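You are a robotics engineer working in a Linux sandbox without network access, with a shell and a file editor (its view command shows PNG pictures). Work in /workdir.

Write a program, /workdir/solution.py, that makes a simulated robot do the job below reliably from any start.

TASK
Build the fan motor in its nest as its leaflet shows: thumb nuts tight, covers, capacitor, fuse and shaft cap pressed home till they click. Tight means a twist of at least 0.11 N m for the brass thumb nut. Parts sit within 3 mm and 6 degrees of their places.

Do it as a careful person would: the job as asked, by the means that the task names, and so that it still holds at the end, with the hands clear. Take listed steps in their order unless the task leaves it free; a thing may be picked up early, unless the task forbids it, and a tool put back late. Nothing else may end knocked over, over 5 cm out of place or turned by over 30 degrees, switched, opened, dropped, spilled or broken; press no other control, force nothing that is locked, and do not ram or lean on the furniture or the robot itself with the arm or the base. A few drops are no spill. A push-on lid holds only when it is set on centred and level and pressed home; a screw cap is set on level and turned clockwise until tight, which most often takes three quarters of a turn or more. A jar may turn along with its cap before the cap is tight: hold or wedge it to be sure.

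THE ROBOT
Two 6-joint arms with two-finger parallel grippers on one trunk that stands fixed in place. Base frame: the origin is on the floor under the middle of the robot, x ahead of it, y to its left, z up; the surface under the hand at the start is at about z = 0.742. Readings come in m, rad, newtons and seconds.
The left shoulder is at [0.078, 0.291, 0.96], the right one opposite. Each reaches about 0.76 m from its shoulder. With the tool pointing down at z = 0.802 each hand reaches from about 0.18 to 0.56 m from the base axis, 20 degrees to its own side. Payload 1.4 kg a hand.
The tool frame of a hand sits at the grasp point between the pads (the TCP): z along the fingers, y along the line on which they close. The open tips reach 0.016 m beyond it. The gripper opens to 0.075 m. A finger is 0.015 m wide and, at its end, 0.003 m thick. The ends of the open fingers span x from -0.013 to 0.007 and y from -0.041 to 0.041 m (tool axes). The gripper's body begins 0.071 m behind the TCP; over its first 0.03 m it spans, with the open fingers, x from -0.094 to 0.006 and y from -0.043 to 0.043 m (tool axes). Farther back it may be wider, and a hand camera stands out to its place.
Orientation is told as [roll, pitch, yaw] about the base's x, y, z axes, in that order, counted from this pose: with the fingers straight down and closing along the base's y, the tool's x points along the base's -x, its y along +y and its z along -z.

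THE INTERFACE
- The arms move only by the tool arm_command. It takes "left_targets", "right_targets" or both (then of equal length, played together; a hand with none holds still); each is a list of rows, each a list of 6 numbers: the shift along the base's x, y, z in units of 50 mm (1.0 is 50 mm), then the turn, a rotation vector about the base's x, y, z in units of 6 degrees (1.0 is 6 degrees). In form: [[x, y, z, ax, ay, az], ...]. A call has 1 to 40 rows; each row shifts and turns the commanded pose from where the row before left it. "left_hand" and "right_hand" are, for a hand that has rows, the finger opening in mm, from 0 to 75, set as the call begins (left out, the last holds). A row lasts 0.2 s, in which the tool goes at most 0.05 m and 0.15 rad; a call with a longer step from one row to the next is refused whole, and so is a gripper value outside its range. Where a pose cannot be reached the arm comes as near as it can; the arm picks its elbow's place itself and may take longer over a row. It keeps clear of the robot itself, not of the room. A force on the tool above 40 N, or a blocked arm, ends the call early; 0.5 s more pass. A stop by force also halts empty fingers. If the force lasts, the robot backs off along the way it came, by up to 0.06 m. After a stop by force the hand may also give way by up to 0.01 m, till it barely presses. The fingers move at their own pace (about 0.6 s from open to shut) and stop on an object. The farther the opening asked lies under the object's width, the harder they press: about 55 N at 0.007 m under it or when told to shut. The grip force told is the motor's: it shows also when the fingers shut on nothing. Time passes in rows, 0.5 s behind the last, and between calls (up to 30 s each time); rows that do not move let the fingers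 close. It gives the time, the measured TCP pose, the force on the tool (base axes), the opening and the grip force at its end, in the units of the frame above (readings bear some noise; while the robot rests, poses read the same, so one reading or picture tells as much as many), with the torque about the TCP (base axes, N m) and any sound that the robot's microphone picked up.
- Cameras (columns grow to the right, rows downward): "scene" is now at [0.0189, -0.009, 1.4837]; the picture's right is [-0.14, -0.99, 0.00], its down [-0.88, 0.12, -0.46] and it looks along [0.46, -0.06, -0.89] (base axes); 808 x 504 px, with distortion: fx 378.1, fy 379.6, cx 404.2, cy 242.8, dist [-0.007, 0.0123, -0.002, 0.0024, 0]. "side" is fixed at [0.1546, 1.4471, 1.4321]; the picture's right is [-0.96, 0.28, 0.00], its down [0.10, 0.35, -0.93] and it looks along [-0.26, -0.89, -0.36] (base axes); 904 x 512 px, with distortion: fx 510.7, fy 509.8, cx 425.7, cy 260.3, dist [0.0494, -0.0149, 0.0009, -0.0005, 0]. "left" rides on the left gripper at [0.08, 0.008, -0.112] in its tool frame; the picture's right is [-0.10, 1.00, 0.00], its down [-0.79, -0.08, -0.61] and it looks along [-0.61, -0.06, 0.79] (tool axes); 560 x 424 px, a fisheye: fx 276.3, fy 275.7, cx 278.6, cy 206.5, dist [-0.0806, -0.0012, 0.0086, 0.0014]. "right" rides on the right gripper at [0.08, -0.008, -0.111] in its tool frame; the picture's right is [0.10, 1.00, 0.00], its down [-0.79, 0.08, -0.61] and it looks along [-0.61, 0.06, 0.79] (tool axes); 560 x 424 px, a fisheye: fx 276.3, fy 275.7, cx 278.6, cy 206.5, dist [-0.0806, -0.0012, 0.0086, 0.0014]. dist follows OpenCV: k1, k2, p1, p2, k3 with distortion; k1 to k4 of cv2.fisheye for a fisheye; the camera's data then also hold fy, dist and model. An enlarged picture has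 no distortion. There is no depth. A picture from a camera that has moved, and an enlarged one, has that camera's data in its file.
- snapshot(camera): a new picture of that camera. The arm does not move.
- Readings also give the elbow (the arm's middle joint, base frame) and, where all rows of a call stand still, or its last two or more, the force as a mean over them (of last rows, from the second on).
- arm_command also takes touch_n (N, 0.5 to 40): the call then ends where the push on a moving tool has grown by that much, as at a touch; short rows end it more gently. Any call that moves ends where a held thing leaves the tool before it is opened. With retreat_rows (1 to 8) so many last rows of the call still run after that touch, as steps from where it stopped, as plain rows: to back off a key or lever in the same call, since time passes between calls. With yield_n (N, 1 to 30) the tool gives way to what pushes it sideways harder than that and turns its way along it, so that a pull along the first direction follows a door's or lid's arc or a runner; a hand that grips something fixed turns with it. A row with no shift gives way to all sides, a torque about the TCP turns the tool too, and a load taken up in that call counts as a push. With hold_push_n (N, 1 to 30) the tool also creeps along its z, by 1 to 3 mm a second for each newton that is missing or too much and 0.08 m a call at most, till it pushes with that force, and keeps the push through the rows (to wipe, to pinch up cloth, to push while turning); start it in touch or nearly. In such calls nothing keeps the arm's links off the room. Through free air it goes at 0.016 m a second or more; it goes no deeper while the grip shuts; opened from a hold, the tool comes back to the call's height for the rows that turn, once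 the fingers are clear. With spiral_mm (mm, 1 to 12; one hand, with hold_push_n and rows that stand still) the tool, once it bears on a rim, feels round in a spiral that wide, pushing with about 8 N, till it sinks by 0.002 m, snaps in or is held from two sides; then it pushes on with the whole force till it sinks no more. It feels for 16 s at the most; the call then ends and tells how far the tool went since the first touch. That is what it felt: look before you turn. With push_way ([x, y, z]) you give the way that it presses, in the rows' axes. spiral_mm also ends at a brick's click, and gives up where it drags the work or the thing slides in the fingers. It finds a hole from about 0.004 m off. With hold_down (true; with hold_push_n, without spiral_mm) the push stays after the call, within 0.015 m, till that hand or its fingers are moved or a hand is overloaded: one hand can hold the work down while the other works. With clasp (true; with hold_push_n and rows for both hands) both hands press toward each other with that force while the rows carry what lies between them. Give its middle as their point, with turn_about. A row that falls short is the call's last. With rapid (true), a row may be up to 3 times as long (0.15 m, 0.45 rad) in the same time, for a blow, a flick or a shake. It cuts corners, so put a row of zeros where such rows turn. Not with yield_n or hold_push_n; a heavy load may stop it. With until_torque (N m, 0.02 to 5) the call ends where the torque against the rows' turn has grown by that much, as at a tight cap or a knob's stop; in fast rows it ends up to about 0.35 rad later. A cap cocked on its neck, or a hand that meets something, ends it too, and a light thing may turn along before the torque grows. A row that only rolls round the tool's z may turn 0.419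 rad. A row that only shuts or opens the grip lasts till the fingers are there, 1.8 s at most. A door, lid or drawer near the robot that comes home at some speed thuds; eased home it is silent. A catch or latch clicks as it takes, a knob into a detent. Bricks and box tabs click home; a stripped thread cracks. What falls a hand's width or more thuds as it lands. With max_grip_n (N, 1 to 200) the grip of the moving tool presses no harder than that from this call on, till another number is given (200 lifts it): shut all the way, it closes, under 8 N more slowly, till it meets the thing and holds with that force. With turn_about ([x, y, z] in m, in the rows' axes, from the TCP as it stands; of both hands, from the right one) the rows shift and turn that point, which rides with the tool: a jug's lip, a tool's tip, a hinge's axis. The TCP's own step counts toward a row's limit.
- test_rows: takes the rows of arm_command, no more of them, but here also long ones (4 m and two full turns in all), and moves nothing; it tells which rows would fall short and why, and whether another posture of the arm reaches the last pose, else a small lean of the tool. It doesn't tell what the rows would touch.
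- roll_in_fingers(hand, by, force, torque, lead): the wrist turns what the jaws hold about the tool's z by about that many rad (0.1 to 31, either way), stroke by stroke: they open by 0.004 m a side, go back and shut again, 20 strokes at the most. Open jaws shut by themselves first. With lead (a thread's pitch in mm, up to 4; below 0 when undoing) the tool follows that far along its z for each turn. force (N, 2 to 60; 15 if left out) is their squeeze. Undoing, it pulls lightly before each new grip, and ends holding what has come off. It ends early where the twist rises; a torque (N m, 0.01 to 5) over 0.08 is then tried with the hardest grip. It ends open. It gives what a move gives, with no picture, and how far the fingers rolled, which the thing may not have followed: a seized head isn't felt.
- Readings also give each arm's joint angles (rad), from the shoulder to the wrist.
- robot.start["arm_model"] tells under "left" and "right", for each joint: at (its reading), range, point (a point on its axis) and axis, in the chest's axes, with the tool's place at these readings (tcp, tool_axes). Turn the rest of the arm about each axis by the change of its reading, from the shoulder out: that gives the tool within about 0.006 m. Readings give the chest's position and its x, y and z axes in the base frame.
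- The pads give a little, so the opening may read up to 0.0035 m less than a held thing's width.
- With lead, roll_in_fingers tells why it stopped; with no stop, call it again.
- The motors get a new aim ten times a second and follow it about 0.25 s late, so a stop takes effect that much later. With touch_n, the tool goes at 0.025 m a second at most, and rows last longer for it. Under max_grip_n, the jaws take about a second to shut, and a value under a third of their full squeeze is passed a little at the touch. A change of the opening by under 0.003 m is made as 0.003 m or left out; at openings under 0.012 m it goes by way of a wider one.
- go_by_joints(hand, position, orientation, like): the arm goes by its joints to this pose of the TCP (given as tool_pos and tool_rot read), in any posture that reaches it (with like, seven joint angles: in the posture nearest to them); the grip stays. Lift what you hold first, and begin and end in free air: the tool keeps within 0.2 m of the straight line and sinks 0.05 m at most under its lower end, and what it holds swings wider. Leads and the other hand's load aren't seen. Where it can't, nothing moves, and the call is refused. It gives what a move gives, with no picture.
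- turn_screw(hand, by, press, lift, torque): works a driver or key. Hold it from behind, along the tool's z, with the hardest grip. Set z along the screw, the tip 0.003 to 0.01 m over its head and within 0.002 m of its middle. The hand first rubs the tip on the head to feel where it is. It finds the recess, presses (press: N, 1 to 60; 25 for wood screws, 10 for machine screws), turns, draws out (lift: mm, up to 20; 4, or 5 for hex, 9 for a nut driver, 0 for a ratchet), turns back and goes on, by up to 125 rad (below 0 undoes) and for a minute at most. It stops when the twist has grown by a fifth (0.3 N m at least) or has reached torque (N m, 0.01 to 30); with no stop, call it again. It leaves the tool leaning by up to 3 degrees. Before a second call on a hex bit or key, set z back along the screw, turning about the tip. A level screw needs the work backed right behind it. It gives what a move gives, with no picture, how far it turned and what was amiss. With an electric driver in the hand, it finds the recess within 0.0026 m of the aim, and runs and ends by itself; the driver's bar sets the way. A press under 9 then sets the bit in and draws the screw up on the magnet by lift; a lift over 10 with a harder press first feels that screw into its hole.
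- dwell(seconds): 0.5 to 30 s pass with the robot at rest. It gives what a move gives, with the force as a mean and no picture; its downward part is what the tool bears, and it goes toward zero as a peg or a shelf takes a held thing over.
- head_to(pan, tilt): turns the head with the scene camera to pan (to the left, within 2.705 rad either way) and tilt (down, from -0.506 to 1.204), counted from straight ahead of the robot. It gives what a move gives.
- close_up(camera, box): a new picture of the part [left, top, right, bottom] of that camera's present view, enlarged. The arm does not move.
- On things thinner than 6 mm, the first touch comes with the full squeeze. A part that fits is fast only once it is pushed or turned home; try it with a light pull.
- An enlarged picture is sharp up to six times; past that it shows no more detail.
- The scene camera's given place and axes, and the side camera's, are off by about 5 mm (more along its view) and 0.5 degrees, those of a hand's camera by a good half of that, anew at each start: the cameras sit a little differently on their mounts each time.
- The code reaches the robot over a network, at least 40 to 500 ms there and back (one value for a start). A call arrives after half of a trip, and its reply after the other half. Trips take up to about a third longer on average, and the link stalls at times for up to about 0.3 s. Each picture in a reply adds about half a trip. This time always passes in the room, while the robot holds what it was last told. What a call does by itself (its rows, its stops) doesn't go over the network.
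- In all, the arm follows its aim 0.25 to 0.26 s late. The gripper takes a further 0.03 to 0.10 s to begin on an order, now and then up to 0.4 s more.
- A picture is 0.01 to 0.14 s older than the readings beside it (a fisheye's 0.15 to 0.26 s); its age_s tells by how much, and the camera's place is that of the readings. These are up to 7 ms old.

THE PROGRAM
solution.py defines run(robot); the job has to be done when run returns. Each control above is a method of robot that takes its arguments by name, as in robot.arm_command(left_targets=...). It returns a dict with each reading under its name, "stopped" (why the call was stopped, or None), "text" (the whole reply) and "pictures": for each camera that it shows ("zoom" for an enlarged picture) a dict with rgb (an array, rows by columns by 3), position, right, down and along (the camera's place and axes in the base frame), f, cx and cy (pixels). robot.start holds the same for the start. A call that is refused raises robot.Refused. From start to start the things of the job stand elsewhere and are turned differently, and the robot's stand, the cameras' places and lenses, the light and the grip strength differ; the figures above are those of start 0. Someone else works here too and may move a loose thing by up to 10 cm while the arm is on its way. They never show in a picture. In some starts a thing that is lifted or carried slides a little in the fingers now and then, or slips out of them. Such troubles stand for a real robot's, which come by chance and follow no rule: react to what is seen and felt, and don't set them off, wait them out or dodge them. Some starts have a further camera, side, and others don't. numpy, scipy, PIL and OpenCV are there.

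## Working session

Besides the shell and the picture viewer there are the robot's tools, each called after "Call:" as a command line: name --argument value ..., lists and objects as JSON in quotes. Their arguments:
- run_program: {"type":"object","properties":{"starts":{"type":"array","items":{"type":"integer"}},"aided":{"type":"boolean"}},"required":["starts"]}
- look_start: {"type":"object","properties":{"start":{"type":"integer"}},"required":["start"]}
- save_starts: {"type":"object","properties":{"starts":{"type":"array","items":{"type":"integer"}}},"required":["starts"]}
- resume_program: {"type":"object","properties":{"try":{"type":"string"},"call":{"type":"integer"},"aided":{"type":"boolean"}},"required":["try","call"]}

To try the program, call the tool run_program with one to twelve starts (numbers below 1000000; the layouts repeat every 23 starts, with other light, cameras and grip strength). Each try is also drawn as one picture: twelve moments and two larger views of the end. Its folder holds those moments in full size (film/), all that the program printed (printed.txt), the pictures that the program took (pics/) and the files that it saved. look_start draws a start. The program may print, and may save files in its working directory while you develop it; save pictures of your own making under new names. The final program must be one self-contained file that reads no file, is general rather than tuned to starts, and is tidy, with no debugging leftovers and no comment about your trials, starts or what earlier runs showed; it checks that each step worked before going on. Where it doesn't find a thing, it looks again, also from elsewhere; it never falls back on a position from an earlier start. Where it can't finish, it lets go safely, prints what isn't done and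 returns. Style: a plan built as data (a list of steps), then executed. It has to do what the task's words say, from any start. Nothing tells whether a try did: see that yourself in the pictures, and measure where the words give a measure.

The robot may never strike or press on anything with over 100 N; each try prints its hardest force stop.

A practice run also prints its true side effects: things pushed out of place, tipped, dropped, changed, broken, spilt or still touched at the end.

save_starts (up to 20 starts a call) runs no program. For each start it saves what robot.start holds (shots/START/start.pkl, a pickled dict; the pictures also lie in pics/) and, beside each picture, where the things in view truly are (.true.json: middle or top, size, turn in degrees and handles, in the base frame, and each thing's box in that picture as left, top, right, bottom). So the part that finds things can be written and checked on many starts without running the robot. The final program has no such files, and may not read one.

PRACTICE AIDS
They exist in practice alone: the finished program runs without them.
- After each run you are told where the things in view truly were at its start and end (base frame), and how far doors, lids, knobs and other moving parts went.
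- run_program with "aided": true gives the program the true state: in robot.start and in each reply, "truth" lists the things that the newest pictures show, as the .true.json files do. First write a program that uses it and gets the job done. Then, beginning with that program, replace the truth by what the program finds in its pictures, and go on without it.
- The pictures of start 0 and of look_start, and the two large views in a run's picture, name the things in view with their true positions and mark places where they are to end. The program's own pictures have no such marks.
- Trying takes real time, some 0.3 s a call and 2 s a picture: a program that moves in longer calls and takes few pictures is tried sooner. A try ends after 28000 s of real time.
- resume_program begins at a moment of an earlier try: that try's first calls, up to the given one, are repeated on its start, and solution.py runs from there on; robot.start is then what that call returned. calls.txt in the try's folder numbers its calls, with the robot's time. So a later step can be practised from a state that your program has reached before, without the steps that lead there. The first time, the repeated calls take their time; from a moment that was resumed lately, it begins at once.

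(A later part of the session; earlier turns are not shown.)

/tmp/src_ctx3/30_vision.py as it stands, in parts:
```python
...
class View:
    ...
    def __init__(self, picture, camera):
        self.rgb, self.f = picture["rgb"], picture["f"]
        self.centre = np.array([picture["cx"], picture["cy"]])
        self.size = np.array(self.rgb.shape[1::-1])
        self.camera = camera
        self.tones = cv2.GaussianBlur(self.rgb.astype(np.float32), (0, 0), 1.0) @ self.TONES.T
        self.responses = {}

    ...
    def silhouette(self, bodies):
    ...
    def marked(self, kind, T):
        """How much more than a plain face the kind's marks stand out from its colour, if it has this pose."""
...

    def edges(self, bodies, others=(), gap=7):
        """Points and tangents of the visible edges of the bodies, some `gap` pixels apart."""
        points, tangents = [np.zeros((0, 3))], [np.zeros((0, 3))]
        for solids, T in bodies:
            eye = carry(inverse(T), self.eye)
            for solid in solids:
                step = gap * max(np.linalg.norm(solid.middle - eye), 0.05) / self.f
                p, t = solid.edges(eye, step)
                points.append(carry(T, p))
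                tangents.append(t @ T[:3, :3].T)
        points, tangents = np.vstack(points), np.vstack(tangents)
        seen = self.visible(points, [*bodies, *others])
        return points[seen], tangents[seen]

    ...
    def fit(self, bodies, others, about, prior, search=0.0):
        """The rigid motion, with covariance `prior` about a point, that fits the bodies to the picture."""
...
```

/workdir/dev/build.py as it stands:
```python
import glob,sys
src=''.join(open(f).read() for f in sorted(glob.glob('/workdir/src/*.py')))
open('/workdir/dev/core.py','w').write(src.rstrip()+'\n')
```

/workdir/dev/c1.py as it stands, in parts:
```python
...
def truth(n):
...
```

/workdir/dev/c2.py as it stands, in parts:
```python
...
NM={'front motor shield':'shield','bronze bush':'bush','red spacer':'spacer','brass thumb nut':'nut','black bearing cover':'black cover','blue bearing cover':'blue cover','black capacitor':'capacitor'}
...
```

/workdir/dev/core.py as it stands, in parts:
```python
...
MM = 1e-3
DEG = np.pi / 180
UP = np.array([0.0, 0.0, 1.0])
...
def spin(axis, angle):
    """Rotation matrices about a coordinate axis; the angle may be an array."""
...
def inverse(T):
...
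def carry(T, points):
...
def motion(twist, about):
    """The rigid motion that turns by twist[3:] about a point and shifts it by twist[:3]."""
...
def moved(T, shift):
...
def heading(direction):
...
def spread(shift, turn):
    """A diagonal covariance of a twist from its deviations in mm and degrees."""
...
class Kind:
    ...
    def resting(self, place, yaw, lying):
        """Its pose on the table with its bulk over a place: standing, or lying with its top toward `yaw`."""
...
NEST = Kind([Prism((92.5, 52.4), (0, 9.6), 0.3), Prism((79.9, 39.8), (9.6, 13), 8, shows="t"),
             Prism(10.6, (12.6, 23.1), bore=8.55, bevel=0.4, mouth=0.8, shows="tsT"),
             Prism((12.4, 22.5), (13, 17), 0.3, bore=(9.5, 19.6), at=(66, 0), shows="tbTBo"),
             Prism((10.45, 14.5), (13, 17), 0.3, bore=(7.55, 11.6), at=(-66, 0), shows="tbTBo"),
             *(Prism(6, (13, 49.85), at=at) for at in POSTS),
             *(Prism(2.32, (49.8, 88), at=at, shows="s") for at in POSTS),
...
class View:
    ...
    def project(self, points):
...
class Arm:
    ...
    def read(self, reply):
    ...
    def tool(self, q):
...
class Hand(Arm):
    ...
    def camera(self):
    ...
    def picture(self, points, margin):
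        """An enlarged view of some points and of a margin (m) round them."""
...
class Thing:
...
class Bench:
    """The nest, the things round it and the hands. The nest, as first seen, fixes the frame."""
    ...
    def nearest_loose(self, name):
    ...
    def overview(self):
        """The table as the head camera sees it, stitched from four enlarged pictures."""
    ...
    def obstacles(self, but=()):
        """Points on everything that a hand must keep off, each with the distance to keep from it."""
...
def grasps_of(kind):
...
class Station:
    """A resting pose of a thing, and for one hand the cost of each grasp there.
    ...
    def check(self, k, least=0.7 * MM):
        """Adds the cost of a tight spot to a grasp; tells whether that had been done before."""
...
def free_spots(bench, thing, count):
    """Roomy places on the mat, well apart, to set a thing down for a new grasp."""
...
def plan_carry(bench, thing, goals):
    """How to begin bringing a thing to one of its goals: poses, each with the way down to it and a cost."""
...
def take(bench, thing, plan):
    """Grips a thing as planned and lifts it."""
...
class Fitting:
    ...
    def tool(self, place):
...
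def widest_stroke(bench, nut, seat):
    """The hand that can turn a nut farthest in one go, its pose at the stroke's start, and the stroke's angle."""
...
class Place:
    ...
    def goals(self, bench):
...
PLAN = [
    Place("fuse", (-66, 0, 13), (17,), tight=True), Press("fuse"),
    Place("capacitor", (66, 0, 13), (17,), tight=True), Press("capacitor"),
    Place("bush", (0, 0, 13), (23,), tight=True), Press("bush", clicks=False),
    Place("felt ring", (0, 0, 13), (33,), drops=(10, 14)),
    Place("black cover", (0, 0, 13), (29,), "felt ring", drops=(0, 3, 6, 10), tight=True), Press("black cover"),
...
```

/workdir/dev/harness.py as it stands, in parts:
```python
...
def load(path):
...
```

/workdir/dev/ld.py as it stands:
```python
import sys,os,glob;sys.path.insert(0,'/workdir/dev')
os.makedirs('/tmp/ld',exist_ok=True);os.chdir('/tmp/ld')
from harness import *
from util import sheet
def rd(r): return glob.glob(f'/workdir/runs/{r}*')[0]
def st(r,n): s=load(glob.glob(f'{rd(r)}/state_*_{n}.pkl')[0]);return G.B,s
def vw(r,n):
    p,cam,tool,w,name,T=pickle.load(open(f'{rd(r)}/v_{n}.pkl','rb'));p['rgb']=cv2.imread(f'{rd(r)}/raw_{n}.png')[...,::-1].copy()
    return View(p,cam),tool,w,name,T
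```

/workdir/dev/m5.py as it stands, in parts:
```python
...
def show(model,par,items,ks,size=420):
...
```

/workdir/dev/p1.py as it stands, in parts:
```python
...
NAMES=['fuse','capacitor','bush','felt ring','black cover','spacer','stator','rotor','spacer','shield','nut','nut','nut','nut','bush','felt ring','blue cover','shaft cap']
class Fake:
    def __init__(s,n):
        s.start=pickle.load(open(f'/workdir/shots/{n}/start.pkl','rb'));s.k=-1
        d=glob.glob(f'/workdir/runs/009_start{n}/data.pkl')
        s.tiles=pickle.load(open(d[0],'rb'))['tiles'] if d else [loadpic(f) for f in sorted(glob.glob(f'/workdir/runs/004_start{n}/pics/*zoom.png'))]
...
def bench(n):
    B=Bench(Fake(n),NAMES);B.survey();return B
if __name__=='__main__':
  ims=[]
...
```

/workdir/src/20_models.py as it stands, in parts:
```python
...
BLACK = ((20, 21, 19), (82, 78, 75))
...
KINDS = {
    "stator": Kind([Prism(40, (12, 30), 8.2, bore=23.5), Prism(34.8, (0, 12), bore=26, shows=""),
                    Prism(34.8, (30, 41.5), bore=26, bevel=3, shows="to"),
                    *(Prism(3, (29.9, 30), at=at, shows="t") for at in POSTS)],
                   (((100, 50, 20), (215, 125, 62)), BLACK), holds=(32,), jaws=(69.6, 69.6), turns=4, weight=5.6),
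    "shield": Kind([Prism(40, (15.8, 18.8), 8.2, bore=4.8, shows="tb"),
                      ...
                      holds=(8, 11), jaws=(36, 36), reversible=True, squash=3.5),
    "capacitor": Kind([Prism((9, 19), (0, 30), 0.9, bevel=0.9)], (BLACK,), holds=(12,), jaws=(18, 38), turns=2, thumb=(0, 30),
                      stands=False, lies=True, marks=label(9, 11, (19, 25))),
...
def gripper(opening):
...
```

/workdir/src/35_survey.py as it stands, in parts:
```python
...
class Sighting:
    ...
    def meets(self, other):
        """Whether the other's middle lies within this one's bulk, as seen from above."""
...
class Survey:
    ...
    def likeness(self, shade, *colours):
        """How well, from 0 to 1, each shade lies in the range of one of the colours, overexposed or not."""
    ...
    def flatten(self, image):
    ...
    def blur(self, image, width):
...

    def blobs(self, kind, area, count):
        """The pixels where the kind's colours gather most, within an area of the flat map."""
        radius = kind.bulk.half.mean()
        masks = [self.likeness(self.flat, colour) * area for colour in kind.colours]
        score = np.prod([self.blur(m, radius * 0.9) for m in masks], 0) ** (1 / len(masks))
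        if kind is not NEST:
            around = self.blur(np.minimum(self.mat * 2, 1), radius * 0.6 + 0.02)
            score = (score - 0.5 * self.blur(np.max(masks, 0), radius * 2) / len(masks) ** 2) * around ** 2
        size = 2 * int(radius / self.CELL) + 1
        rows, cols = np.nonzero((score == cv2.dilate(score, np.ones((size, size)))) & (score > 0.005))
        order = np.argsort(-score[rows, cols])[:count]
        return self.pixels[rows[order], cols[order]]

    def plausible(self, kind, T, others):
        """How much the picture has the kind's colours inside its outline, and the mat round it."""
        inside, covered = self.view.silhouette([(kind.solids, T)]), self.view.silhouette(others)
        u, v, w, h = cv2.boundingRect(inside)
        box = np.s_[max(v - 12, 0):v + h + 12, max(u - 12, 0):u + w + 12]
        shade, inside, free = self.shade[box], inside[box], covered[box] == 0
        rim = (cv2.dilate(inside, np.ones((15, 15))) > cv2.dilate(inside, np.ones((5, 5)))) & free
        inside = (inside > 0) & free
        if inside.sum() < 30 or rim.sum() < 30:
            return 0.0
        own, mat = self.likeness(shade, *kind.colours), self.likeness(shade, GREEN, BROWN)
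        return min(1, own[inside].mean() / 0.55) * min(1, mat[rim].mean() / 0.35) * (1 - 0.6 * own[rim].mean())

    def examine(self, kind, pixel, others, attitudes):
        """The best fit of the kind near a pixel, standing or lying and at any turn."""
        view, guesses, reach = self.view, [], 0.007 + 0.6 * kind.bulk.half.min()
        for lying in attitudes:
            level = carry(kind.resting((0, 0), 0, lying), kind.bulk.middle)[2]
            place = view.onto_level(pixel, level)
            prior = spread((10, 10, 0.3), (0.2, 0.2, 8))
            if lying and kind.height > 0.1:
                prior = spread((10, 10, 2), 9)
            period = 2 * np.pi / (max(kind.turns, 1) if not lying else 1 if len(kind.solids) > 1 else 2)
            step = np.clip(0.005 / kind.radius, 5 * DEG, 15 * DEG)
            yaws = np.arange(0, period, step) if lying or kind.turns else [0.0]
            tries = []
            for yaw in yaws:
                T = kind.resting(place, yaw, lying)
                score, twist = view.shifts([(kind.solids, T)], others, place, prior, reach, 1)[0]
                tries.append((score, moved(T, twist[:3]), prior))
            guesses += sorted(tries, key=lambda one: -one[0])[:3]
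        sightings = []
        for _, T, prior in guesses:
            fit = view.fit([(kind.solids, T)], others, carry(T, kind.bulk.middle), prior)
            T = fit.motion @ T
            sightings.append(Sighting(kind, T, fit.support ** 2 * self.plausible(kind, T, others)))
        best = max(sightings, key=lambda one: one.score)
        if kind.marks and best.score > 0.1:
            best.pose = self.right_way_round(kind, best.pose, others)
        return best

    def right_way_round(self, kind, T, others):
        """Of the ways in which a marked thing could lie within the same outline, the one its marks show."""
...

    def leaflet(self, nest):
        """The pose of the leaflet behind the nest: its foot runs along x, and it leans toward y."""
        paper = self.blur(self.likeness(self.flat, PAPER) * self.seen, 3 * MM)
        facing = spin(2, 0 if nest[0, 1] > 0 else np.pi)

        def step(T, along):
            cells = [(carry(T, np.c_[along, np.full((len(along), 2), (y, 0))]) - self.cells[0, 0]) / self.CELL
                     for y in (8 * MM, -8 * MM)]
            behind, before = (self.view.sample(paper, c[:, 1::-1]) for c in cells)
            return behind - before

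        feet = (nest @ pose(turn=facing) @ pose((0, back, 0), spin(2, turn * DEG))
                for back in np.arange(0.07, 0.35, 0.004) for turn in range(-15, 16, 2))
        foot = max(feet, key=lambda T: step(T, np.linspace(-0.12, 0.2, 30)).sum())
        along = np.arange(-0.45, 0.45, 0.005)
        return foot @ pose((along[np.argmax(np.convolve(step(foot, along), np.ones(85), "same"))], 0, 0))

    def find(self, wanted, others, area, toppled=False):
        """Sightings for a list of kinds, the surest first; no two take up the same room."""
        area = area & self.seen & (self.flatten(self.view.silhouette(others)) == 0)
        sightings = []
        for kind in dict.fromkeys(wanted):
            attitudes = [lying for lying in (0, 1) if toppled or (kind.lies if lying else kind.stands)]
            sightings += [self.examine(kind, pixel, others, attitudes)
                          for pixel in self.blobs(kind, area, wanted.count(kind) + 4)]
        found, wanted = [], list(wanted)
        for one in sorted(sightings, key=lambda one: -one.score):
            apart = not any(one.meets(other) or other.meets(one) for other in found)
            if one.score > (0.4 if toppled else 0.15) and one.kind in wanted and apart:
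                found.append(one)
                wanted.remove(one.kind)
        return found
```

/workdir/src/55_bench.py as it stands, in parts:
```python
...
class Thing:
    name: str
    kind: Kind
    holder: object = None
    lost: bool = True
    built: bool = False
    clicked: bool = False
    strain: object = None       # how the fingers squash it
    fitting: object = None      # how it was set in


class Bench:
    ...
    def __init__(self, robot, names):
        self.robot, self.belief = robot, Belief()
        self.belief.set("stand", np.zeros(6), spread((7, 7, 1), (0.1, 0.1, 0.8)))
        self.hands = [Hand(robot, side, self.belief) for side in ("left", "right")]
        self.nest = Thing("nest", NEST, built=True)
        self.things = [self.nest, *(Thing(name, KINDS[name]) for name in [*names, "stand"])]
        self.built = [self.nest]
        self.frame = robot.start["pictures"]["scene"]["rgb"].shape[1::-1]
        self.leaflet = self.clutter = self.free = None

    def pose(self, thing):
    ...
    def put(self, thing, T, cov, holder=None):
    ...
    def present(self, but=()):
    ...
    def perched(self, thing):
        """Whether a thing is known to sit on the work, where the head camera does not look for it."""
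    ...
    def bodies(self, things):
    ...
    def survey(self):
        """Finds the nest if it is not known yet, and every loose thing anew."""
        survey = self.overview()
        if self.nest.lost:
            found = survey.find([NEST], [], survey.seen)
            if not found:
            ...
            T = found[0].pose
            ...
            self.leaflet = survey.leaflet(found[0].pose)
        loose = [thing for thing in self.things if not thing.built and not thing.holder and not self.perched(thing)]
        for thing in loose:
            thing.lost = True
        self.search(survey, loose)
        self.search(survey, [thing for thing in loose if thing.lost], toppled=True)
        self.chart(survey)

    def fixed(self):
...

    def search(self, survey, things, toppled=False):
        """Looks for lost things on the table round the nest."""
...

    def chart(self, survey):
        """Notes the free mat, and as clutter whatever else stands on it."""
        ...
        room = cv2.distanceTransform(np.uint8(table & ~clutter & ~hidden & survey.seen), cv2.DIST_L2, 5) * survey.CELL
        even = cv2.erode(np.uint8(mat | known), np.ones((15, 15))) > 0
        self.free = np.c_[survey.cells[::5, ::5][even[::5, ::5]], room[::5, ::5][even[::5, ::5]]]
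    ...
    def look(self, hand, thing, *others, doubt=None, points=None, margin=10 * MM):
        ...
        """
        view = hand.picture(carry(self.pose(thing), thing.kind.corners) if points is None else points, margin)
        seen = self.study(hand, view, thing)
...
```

```bash
cd /workdir
cat > dev/ed.py <<'E'
def rep(f,a,b,n=1):
    f='/workdir/src/'+f if '/' not in f else f
    s=open(f).read();assert s.count(a)>=1,(f,a);open(f,'w').write(s.replace(a,b) if n==0 else s.replace(a,b,n))
def between(f,a,b,new):
    f='/workdir/src/'+f if '/' not in f else f
    s=open(f).read();i=s.index(a);j=s.index(b,i) if b else len(s);open(f,'w').write(s[:i]+new+s[j:])
E
python - <<'E'
import sys;sys.path.insert(0,'dev')
from ed import *
between('35_survey.py','    def blobs(','    def plausible','''    def blobs(self, masks, radius, count, alone=True):
        """The pixels where some masks of the flat map gather most, at a size and with the mat round them."""
        score = np.prod([self.blur(mask, radius * 0.9) for mask in masks], 0) ** (1 / len(masks))
        if alone:
            around = self.blur(np.minimum(self.mat * 2, 1), radius * 0.6 + 0.02)
            score = (score - 0.5 * self.blur(np.max(masks, 0), radius * 2) / len(masks) ** 2) * around ** 2
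        size = 2 * int(radius / self.CELL) + 1
        rows, cols = np.nonzero((score == cv2.dilate(score, np.ones((size, size)))) & (score > 0.005))
        order = np.argsort(-score[rows, cols])[:count]
        return list(self.pixels[rows[order], cols[order]])

''')
between('35_survey.py','    def examine(','        view, guesses','''    def examine(self, kind, pixel, others, attitudes, leniency=0.0):
        """The best fit of the kind near a pixel, standing or lying and at any turn."""
''')
between('35_survey.py','            sightings.append(Sighting','    def leaflet','''            colour = leniency + (1 - leniency) * self.plausible(kind, T, others)
            usual = kind.lies if T[2, 2] < 0.7 else kind.stands
            sightings.append(Sighting(kind, T, fit.support ** 2 * colour * (1 if usual else 0.6)))
        best = max(sightings, key=lambda one: one.score)
        if kind.marks and best.score > 0.1:
            T = view.right_way_round(kind, best.pose)
            best.pose = view.fit([(kind.solids, T)], others, best.middle, spread((3, 3, 0.3), (0.2, 0.2, 4))).motion @ T
        return best

''')
between('35_survey.py','    def find(',None,'''    def find(self, wanted, others, area, doubts=(), thorough=False):
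        """Sightings for a list of kinds, the surest first; no two take up the same room.

        Doubts are pairs of a kind and a place where it was sought in vain. A thorough search tries whatever
        is not mat, in any attitude, and goes less by colour.
        """
        area = area & self.seen & (self.flatten(self.view.silhouette(others)) == 0)
        sightings = []
        for kind in dict.fromkeys(wanted):
            radius, count = kind.bulk.half.mean(), wanted.count(kind) + 4
            pixels = self.blobs([self.likeness(self.flat, colour) * area for colour in kind.colours], radius, count, kind is not NEST)
            if thorough:
                odd = self.blobs([np.maximum(1 - 2 * self.mat, 0) * area], radius, count + 3)
                sightings += [self.examine(kind, pixel, others, (0, 1), 0.35) for pixel in pixels + odd]
            else:
                attitudes = [lying for lying in (0, 1) if (kind.lies if lying else kind.stands)]
                sightings += [self.examine(kind, pixel, others, attitudes) for pixel in pixels]
        for one, (kind, place) in itertools.product(sightings, doubts):
            one.score *= 0.4 if one.kind is kind and np.linalg.norm(one.middle - place) < 15 * MM else 1
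        found, wanted = [], list(wanted)
        for one in sorted(sightings, key=lambda one: -one.score):
            apart = not any(one.meets(other) or other.meets(one) for other in found)
            if one.score > (0.22 if thorough else 0.15) and one.kind in wanted and apart:
                found.append(one)
                wanted.remove(one.kind)
        return found
''')
rep('30_vision.py','''    def edges(self, bodies, others=(), gap=7):''','''    def right_way_round(self, kind, T):
        """Of the ways in which a marked thing could lie within the same outline, the one that its marks show."""
        ways = 4 if abs(kind.height / 2 - kind.bulk.half[1]) < 2 * MM else 2
        turned = [motion(np.r_[0, 0, 0, UP * 2 * np.pi * k / ways], carry(T, kind.middle)) @ T for k in range(ways)]
        return T if T[2, 2] > 0.7 else max(turned, key=lambda one: self.marked(kind, one))

    def edges(self, bodies, others=(), gap=7):''')
rep('55_bench.py','''        loose = [thing for thing in self.things if not thing.built and not thing.holder and not self.perched(thing)]
        for thing in loose:
            thing.lost = True
        self.search(survey, loose)
        self.search(survey, [thing for thing in loose if thing.lost], toppled=True)
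        self.chart(survey)
''','''        for thing in self.things:
            thing.lost |= not (thing.built or thing.holder or thing.hidden or self.perched(thing))
        self.search(survey, doubts=self.doubts)
        self.chart(survey)
''')
between('55_bench.py','    def search(','    def chart','''    def search(self, survey, in_front=(), doubts=()):
        """Looks for the lost things on the table round the nest; gives those that were found."""
        area, found = np.linalg.norm(survey.cells - self.pose(self.nest)[:3, 3], axis=-1) < 0.45, []
        for thorough in (False, True):
            lost = [thing for thing in self.things if thing.lost]
            known = [*self.bodies(self.present()), *self.fixed(), *in_front]
            for one in survey.find([thing.kind for thing in lost], known, area, doubts, thorough):
                found.append(next(thing for thing in lost if thing.lost and thing.kind is one.kind))
                self.put(found[-1], one.pose, self.ON_TABLE)
        return found

''')
rep('55_bench.py','''    clicked: bool = False
''','''    clicked: bool = False
    hidden: bool = False        # whether only a hand's camera has found it
''')
rep('55_bench.py','''        self.leaflet = self.clutter = self.free = None
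''','''        self.leaflet = self.clutter = self.free = self.unseen = self.view = None
        self.doubts = []
''')
rep('55_bench.py','''        even = cv2.erode''','''        self.unseen = survey.cells[::5, ::5][((known | hidden) & table | clutter)[::5, ::5]]
        even = cv2.erode''')
rep('55_bench.py',"        view = hand.picture(carry(self.pose(thing), thing.kind.corners) if points","        view = self.view = hand.picture(carry(self.pose(thing), thing.kind.corners) if points")
rep('dev/p1.py',"d=glob.glob(f'/workdir/runs/009_start{n}/data.pkl')","d=glob.glob(f'/workdir/runs/009_start{n}/data.pkl')+glob.glob(f'/workdir/runs/031_start{n+23}/data.pkl')")
E
python dev/build.py; cd dev; (python p1.py 0 1 2 3 4 5 6 7 8 9 > /tmp/o1 2>&1 & python p1.py 10 11 12 13 14 15 16 17 18 19 > /tmp/o2 2>&1; wait); cat /tmp/o1 /tmp/o2
```

```text
0 [] 2292 11.6s
1 [] 1370 12.0s
2 [] 1560 12.6s
3 [] 2216 11.8s
4 [] 2456 11.5s
5 ['spacer LOST', 'bush LOST'] 1262 16.6s
6 ['stator LOST'] 1940 16.7s
7 [] 1382 10.6s
8 [] 2216 10.5s
9 [] 1838 10.1s
10 [] 1706 9.9s
11 [] 2478 11.7s
12 ['nut LOST'] 1380 13.0s
13 [] 1544 12.3s
14 [] 2574 16.9s
15 [] 1742 14.4s
16 [] 822 11.4s
17 [] 1436 10.7s
18 ['capacitor LOST'] 2096 14.0s
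19 [] 1278 10.3s
```

```bash
cd /workdir/dev
cat > /tmp/f2.py <<'E'
import sys;sys.path.insert(0,'/workdir/dev')
from p1 import *
np.set_printoptions(precision=2,suppress=True)
ims=[]
for n,name in ((6,'stator'),(18,'capacitor')):
    B=bench(n);S=B.overview();K=KINDS[name];known=B.bodies(B.present())+B.fixed()
    area=(np.linalg.norm(S.cells-B.pose(B.nest)[:3,3],axis=-1)<.45)&S.seen&(S.flatten(S.view.silhouette(known))==0)
    c=[t['centre'] for t in truth(n) if NM.get(t['name'],t['name'])==name][0];u,v=S.view.project(np.array(c)).astype(int)
    print(n,name,c,(u,v))
    r=K.bulk.half.mean()
    for p in S.blobs([S.likeness(S.flat,c)*area for c in K.colours],r,5)+S.blobs([np.maximum(1-2*S.mat,0)*area],r,8):
        if np.hypot(p[0]-u,p[1]-v)>90:continue
        s=S.examine(K,p,known,(0,1),.35);f=S.view.fit([(K.solids,s.pose)],known,s.middle,spread(.1,.1))
        print('  ',p.round(),'score %.2f sup %.2f plaus %.2f'%(s.score,f.support,S.plausible(K,s.pose,known)),s.middle)
    m=S.likeness(S.shade,GREEN,BROWN)
    for im in (S.view.rgb,np.dstack([m*255]*3).astype(np.uint8)):ims.append(cv2.resize(im[max(v-110,0):v+110,u-110:u+110],(330,330)))
cv2.imwrite('/workdir/pics/a.png',np.hstack(ims)[...,::-1])
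E
python /tmp/f2.py
```

```text
6 stator [0.352, 0.282, 0.763] (np.int64(284), np.int64(497))
   [291. 463.] score 0.10 sup 0.33 plaus 0.81 [0.37 0.3  0.76]
   [292. 479.] score 0.19 sup 0.47 plaus 0.80 [0.36 0.29 0.76]
18 capacitor [0.283, -0.057, 0.751] (np.int64(913), np.int64(640))
   [910. 613.] score 0.18 sup 0.63 plaus 0.20 [ 0.28 -0.06  0.75]
   [913. 625.] score 0.18 sup 0.63 plaus 0.20 [ 0.28 -0.06  0.75]
```

View /workdir/pics/a.png

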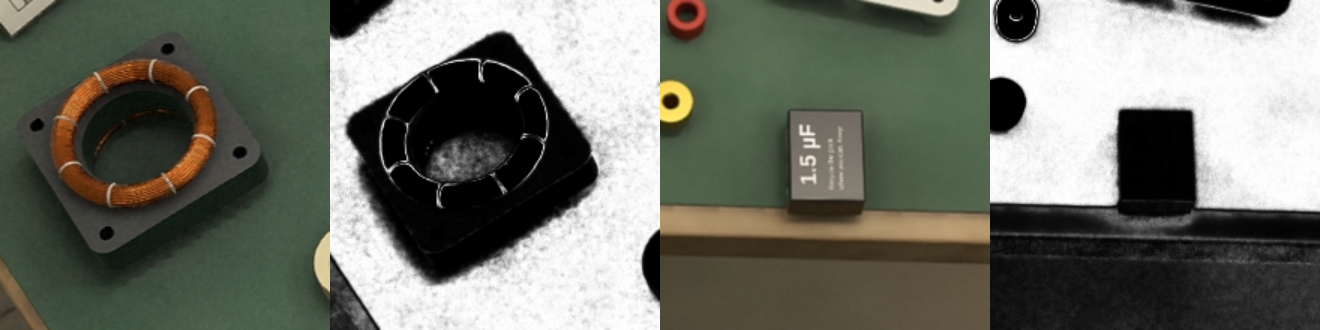

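```bash
cd /workdir; python - <<'E'
import sys;sys.path.insert(0,'dev')
from ed import *
rep('35_survey.py','one.score > (0.22 if thorough else 0.15)','one.score > 0.15')
rep('20_models.py','0.9, bevel=0.9)], (BLACK,), holds','0.9, bevel=0.9)], (BLACK, ((70, 66, 62), (118, 110, 102))), holds')
E
python dev/build.py; cat > /tmp/f3.py <<'E'
exec(open('/workdir/dev/ld.py').read())
from builtins import print
import json
# support of true fits vs displaced fits under different tone curves
def tones(V,g):
    x=cv2.GaussianBlur(V.rgb.astype(np.float32),(0,0),1.0)
    if g=='lin':y=x
    elif g=='med':y=x*np.clip(95/np.median(x[::4,::4].mean(-1)),.8,2)
    else:
        m=np.median(x[::4,::4].mean(-1));y=(95/g)*((x+8)/(m+8))**g
    V.tones=(y@V.TONES.T).astype(np.float32);V.responses={}
R={}
for run in ('014','016','017','030'):
    fs=sorted(glob.glob(rd(run)+'/v_*.pkl'))
    for f in fs[::max(1,len(fs)//22)]:
        n=int(f.split('_')[-1][:-4]);V,tool,w,name,T=vw(run,n)
        if name in('nest',):continue
        K=KINDS[name]
        for g in ('lin','med',.6):
            tones(V,g);ab=carry(T,K.middle)
            a=V.fit([(K.solids,T)],[(gripper(w)[:3],tool)],ab,spread(2,2),.006).support
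            b=V.fit([(K.solids,moved(T,V.camera[:3,0]*K.radius*.8))],[(gripper(w)[:3],tool)],ab,spread(1,2)).support
            R.setdefault(name,{}).setdefault(g,[]).append((a,b))
for k,v in R.items():print(k,len(v['lin']),*[f'{g}: {np.round(np.mean(x,0),2).tolist()}' for g,x in v.items()])
E
python /tmp/f3.py
```

```text
capacitor 17 lin: [0.74, 0.48] med: [0.76, 0.47] 0.6: [0.79, 0.48]
spacer 8 lin: [0.62, 0.03] med: [0.66, 0.04] 0.6: [0.65, 0.04]
stator 17 lin: [0.85, 0.19] med: [0.85, 0.19] 0.6: [0.9, 0.2]
rotor 16 lin: [0.75, 0.07] med: [0.73, 0.07] 0.6: [0.72, 0.07]
shield 2 lin: [0.85, 0.16] med: [0.84, 0.15] 0.6: [0.81, 0.14]
felt ring 1 lin: [0.31, 0.02] med: [0.34, 0.03] 0.6: [0.3, 0.03]
nut 8 lin: [0.84, 0.08] med: [0.83, 0.08] 0.6: [0.84, 0.08]
bush 4 lin: [0.73, 0.06] med: [0.7, 0.05] 0.6: [0.71, 0.05]
```

```bash
cd /workdir; python - <<'E'
import sys;sys.path.insert(0,'dev')
from ed import *
rep('30_vision.py','''        self.tones = cv2.GaussianBlur(self.rgb.astype(np.float32), (0, 0), 1.0) @ self.TONES.T
''','''        exposure = np.float32(np.clip(95 / (np.median(self.rgb[::4, ::4].mean(-1)) + 1), 0.9, 2))
        self.tones = cv2.GaussianBlur(self.rgb * exposure, (0, 0), 1.0) @ self.TONES.T
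''')
E
python dev/build.py; cat dev/p3.py
```

```text
# offline planner test: ideal placement of each step
from p1 import *
for n in map(int,sys.argv[1:]):
    B=bench(n);out=[]
    for st in PLAN:
        t0=time.time();L=[t for t in B.present() if t.name==st.part and not t.built]
        seat=B.pose(B.nest)@pose(np.array(st.seat)*MM)
        if not L:
            t=next(t for t in B.things if t.name==st.part and not t.built);out.append(st.part+':lost')
        else:
            t=L[0];goals=[(moved(seat,UP*d*MM),d/3) for d in st.drops];s=st.part[:7]+':'
            for _ in range(5):
                p=plan_carry(B,t,goals,(st.gates[0]-st.seat[2]+14)*MM)
                if p is None:s+='NONE';break
                pit=lambda T:np.arctan2(-T[2,0],-T[2,2])/DEG
                s+='%s%.0f>%.0f'%(p.hand.side[0],pit(B.pose(t)@p.grasp),pit(p.tool))
                if p.final:s+=' d%.0f c%.1f'%((p.goal-seat)[2,3]/MM,p.cost);break
                B.put(t,p.tool@inverse(p.grasp),B.ON_TABLE);s+=','
            out.append(s+(' %.0fs'%(time.time()-t0) if time.time()-t0>3 else ''))
        B.put(t,seat,spread(1,1));t.built=True
    print(n,' | '.join(out))
```

```bash
cd /workdir; cat > dev/p3.py <<'E'
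# offline planner test: ideal placement of each step; prints only what is notable
from p1 import *
import core
def cached(n):
    f=f'/tmp/sv{n}.pkl';B=Bench(Fake(n),NAMES)
    if not os.path.exists(f):
        B.survey();pickle.dump(([None if t.lost else B.pose(t) for t in B.things],B.leaflet,B.clutter,B.free,B.unseen),open(f,'wb'))
    P,B.leaflet,B.clutter,B.free,B.unseen=pickle.load(open(f,'rb'))
    for t,T in zip(B.things,P):
        if T is not None:B.put(t,T,B.ON_TABLE)
    for t in B.things:
        if t.lost:
            for x in truth(n):
                if NM.get(x['name'],x['name'])==t.name and all(np.linalg.norm(B.pose(o)[:2,3]-x['centre'][:2])>.018 for o in B.present() if o.name==t.name):
                    B.put(t,t.kind.resting(np.array(x['centre']),0,False),B.ON_TABLE);break
    return B
pit=lambda T:np.arctan2(-T[2,0],-T[2,2])/DEG
if __name__=='__main__':
  for n in map(int,sys.argv[1:]):
    B=cached(n);out=[];T0=time.time()
    for st in PLAN:
        if isinstance(st,Screw):
            try:
                h,s,sw=widest_stroke(B,t,carry(B.pose(B.nest),np.array(st.seat)*MM));out.append('%s%.0f'%(h.side[0],sw/DEG))
            except Trouble:out.append('NOSTROKE')
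            B.put(t,B.pose(B.nest)@pose(np.array(st.seat)*MM),spread(1,1))
        if not isinstance(st,Place):continue
        seat=B.pose(B.nest)@pose(np.array(st.seat)*MM);t=B.nearest_loose(st.part);s=st.part[:5]+':';note=False
        for k in range(5):
            p=plan_carry(B,t,st.goals(B))
            if p is None:s+='NONE@%s'%np.round(B.pose(t)[:2,3],2);note=True;break
            s+='%s%.0f>%.0f'%(p.hand.side[0],pit(B.pose(t)@p.grasp),pit(p.tool))
            if p.final:
                d=(p.goal-seat)[2,3]/MM;s+=' d%.0f'%d*(d>.1);note|=k>t.kind.lies or pit(p.tool)>48 or (d>.1 and st.part!='felt ring');t.fitting=p;break
            B.put(t,p.tool@inverse(p.grasp),B.ON_TABLE);s+=','
        else:note=True;s+='LOOP'
        if note:out.append(s)
        B.put(t,seat,spread(1,1));t.built=True
        if t.fitting is None:t.fitting=B.hands[0];t.fitting.hand=t.fitting
    print(n,np.round(B.pose(B.nest)[:2,3],2),' '.join(out),'%.0fs'%(time.time()-T0),flush=True)
E
cd dev; rm -f /tmp/sv*.pkl; (timeout 560 python p3.py 0 1 2 3 4 5 6 7 8 9 > /tmp/o1 2>&1 & timeout 560 python p3.py 10 11 12 13 14 15 16 17 18 19 > /tmp/o2 2>&1; wait); cat /tmp/o1 /tmp/o2
```

```text
Traceback (most recent call last):
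  File "/workdir/dev/p3.py", line 34, in <module>
    d=(p.goal-seat)[2,3]/MM;s+=' d%.0f'%d*(d>.1);note|=k>t.kind.lies or pit(p.tool)>48 or (d>.1 and st.part!='felt ring');t.fitting=p;break
                               ~~~~~~~~~~^^~~~~~
TypeError: can't multiply sequence by non-int of type 'numpy.bool'
Traceback (most recent call last):
  File "/workdir/dev/p3.py", line 34, in <module>
    d=(p.goal-seat)[2,3]/MM;s+=' d%.0f'%d*(d>.1);note|=k>t.kind.lies or pit(p.tool)>48 or (d>.1 and st.part!='felt ring');t.fitting=p;break
                               ~~~~~~~~~~^^~~~~~
TypeError: can't multiply sequence by non-int of type 'numpy.bool'
```

```bash
cd /workdir/dev; sed -i "s/\*(d>.1);note/*int(d>.1);note/" p3.py; (timeout 560 python p3.py 0 1 2 3 4 5 6 7 8 9 > /tmp/o1 2>&1 & timeout 560 python p3.py 10 11 12 13 14 15 16 17 18 19 > /tmp/o2 2>&1; wait); cat /tmp/o1 /tmp/o2
```

```text
0 [0.45 0.02] fuse:NONE@[ 0.42 -0.28] capac:r18>18,r-30>60 black:l-20>-20 d3 l82 l90 l180 r180 shaft:r18>18,l-30>60 14s
1 [ 0.49 -0.29] fuse:r10>10,r-38>52,r12>12 black:r56>56 r120 r120 r142 r150 shaft:NONE@[ 0.62 -0.59] 8s
2 [ 0.52 -0.04] fuse:l22>22,l-38>52 capac:NONE@[ 0.49 -0.26] felt :l52>52 d10 black:r56>56 r22 l112 r150 r112 shaft:NONE@[ 0.91 -0.23] 7s
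3 [ 0.49 -0.04] fuse:l2>2,l-38>52 capac:r2>2,r-34>56 felt :l52>52 d10 black:r-20>-20 d3 r68 r52 l150 r172 shaft:r-10>80 8s
4 [ 0.49 -0.28] fuse:NONE@[ 0.62 -0.57] capac:r2>2,r-38>52,r12>12 black:r56>56 rotor:r-21>68 r120 r120 r142 r150 shaft:NONE@[ 0.63 -0.38] 8s
5 [ 0.39 -0.29] fuse:r18>18,r-38>52,r12>12 black:r-20>-20 d3 r127 r135 r142 r142 bush:NONE@[ 0.18 -0.38] shaft:r-14>76 9s
6 [0.45 0.12] fuse:l42>42,l-38>52,l28>28 black:l-20>-20 d3 l120 l120 l165 r120 shaft:l30>30,r-30>60 9s
7 [0.55 0.08] fuse:r10>10,l-34>56 capac:NONE@[ 0.63 -0.15] black:l-20>-20 d3 rotor:NONE@[0.71 0.08] nut:NONE@[0.64 0.12] NOSTROKE l105 l158 r97 shaft:NONE@[0.64 0.14] 5s
8 [ 0.55 -0.08] fuse:l10>10,l-38>52,l36>36 capac:NONE@[ 0.64 -0.18] black:r-20>-20 d3 r52 l37 r105 r158 shaft:NONE@[ 0.63 -0.09] 5s
9 [0.47 0.07] fuse:r14>14,l-38>52,l28>28 capac:l2>2,l-38>52,l16>16 felt :l52>52 d10 black:l-20>-20 d3 rotor:r56>56 l82 l127 r127 r120 shaft:l38>38,r-30>60 11s
10 [ 0.51 -0.03] fuse:r30>30,l-38>52 capac:NONE@[ 0.35 -0.12] black:r56>56 NOSTROKE l120 r150 r120 shaft:r10>10,l-34>56 8s
11 [0.49 0.07] capac:r10>10,r-38>52 bush:l24>24,l16>16 black:l-20>-20 d3 rotor:r22>26,l-34>56 l75 l75 l172 r150 shaft:r-14>76 8s
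12 [ 0.55 -0.06] fuse:r22>22,l50>-40,l28>28 capac:NONE@[ 0.4  -0.11] bush:l28>28,r20>20 black:r-20>-20 d3 rotor:r60>60 nut:l52>52 NOSTROKE l97 l120 r105 shaft:r-18>72 5s
13 [0.51 0.11] fuse:l10>10,l-38>52,l28>28 capac:r10>10,l50>-40,l16>16 black:r56>56 l68 l112 nut:r52>52 l165 r105 shaft:r14>14,l-34>56 9s
14 [0.58 0.07] fuse:NONE@[ 0.75 -0.03] capac:r2>2,r-30>60 bush:NONE@[0.49 0.08] felt :r52>52 d10 black:r56>56 rotor:NONE@[ 0.74 -0.07] NOSTROKE l37 l150 r90 shaft:NONE@[0.69 0.02] 4s
15 [ 0.5  -0.04] fuse:r10>10,l50>-40,l28>28 capac:NONE@[ 0.59 -0.17] bush:l28>28,r16>16 felt :r28>28,r-16>-16 d10 black:r-20>-20 d3 r68 l60 l150 r172 shaft:l-22>68 9s
16 [ 0.51 -0.03] fuse:NONE@[ 0.5  -0.28] capac:NONE@[ 0.4  -0.14] felt :l52>52 d10 black:l56>56 NOSTROKE l120 r150 r120 shaft:NONE@[ 0.76 -0.16] 5s
17 [ 0.52 -0.03] fuse:r22>22,r50>-40,l28>28 capac:NONE@[ 0.4  -0.09] felt :l52>52 d10 black:r56>56 NOSTROKE l112 nut:NONE@[ 0.77 -0.15] l135 r112 shaft:NONE@[ 0.65 -0.05] 7s
18 [0.49 0.07] fuse:NONE@[ 0.61 -0.21] capac:l2>2,r-30>60 black:l-20>-20 d3 l68 l68 l172 r150 shaft:NONE@[ 0.71 -0.32] 8s
19 [0.54 0.13] fuse:NONE@[0.72 0.14] capac:NONE@[ 0.53 -0.01] black:l-20>-20 d3 rotor:l84>84 l45 l105 l165 r75 shaft:l14>14,l-30>60 6s
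```

```bash
cd /workdir/dev
cat > /tmp/f4.py <<'E'
import sys;sys.path.insert(0,'/workdir/dev')
from p3 import *
for n,k in ((0,0),(12,2),(10,2),(2,2),(16,0),(8,27),(4,27),(7,2)):
    B=cached(n);st=PLAN[k]
    for s in PLAN[:k]:
        if isinstance(s,Place):t=B.nearest_loose(s.part);B.put(t,B.pose(B.nest)@pose(np.array(s.seat)*MM),spread(1,1));t.built=True
    t=B.nearest_loose(st.part);g=grasps_of(t.kind);ob=B.obstacles([t]);T=B.pose(t)
    if abs(T[2,2])<.7 and not t.kind.turns:T=T@pose(turn=spin(2,np.arctan2(-T[2,1],-T[2,0])))
    def show(T,rise,spare):
        o=[]
        for h in B.hands:
            S=Station(h,t.kind,T,g,rise,spare,ob);a=np.isfinite(S.cost).sum()
            for j in np.nonzero(np.isfinite(S.cost))[0]:S.check(j)
            p=[pit(x) for x in S.tools[np.isfinite(S.cost)]]
            o.append('%s %d>%d %s'%(h.side[0],a,len(p),(round(min(p)),round(max(p))) if p else ''))
        return o
    print(n,st.part,np.round(T[:2,3],2),'yaw %.0f'%np.degrees(heading(T[:3,2])),'start',show(T,.035,.008),'goal',show(*st.goals(B)[0][:2],.007),'spots',len(free_spots(B,t,8)))
E
python /tmp/f4.py
```

```text
0 fuse [ 0.42 -0.28] yaw 94 start ['l 1>0 ', 'r 44>25 (-26, 42)'] goal ['l 50>11 (-24, 44)', 'r 24>0 '] spots 8
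12 capacitor [ 0.4  -0.11] yaw -150 start ['l 14>14 (-22, 42)', 'r 18>18 (-18, 50)'] goal ['l 4>0 ', 'r 23>0 '] spots 8
10 capacitor [ 0.35 -0.12] yaw 27 start ['l 30>24 (-30, 42)', 'r 17>14 (-10, 42)'] goal ['l 8>0 ', 'r 33>0 '] spots 8
2 capacitor [ 0.49 -0.26] yaw 15 start ['l 0>0 ', 'r 13>13 (-6, 42)'] goal ['l 7>0 ', 'r 33>0 '] spots 8
16 fuse [ 0.5  -0.28] yaw -32 start ['l 0>0 ', 'r 13>0 '] goal ['l 56>9 (28, 60)', 'r 49>19 (-28, 56)'] spots 8
8 shaft cap [ 0.63 -0.09] yaw 26 start ['l 0>0 ', 'r 3>0 '] goal ['l 85>85 (40, 84)', 'r 165>165 (-44, 84)'] spots 8
4 shaft cap [ 0.63 -0.38] yaw 70 start ['l 0>0 ', 'r 0>0 '] goal ['l 26>26 (64, 84)', 'r 331>331 (-44, 84)'] spots 8
7 capacitor [ 0.63 -0.15] yaw -116 start ['l 0>0 ', 'r 6>6 (30, 50)'] goal ['l 8>0 ', 'r 7>0 '] spots 8
```

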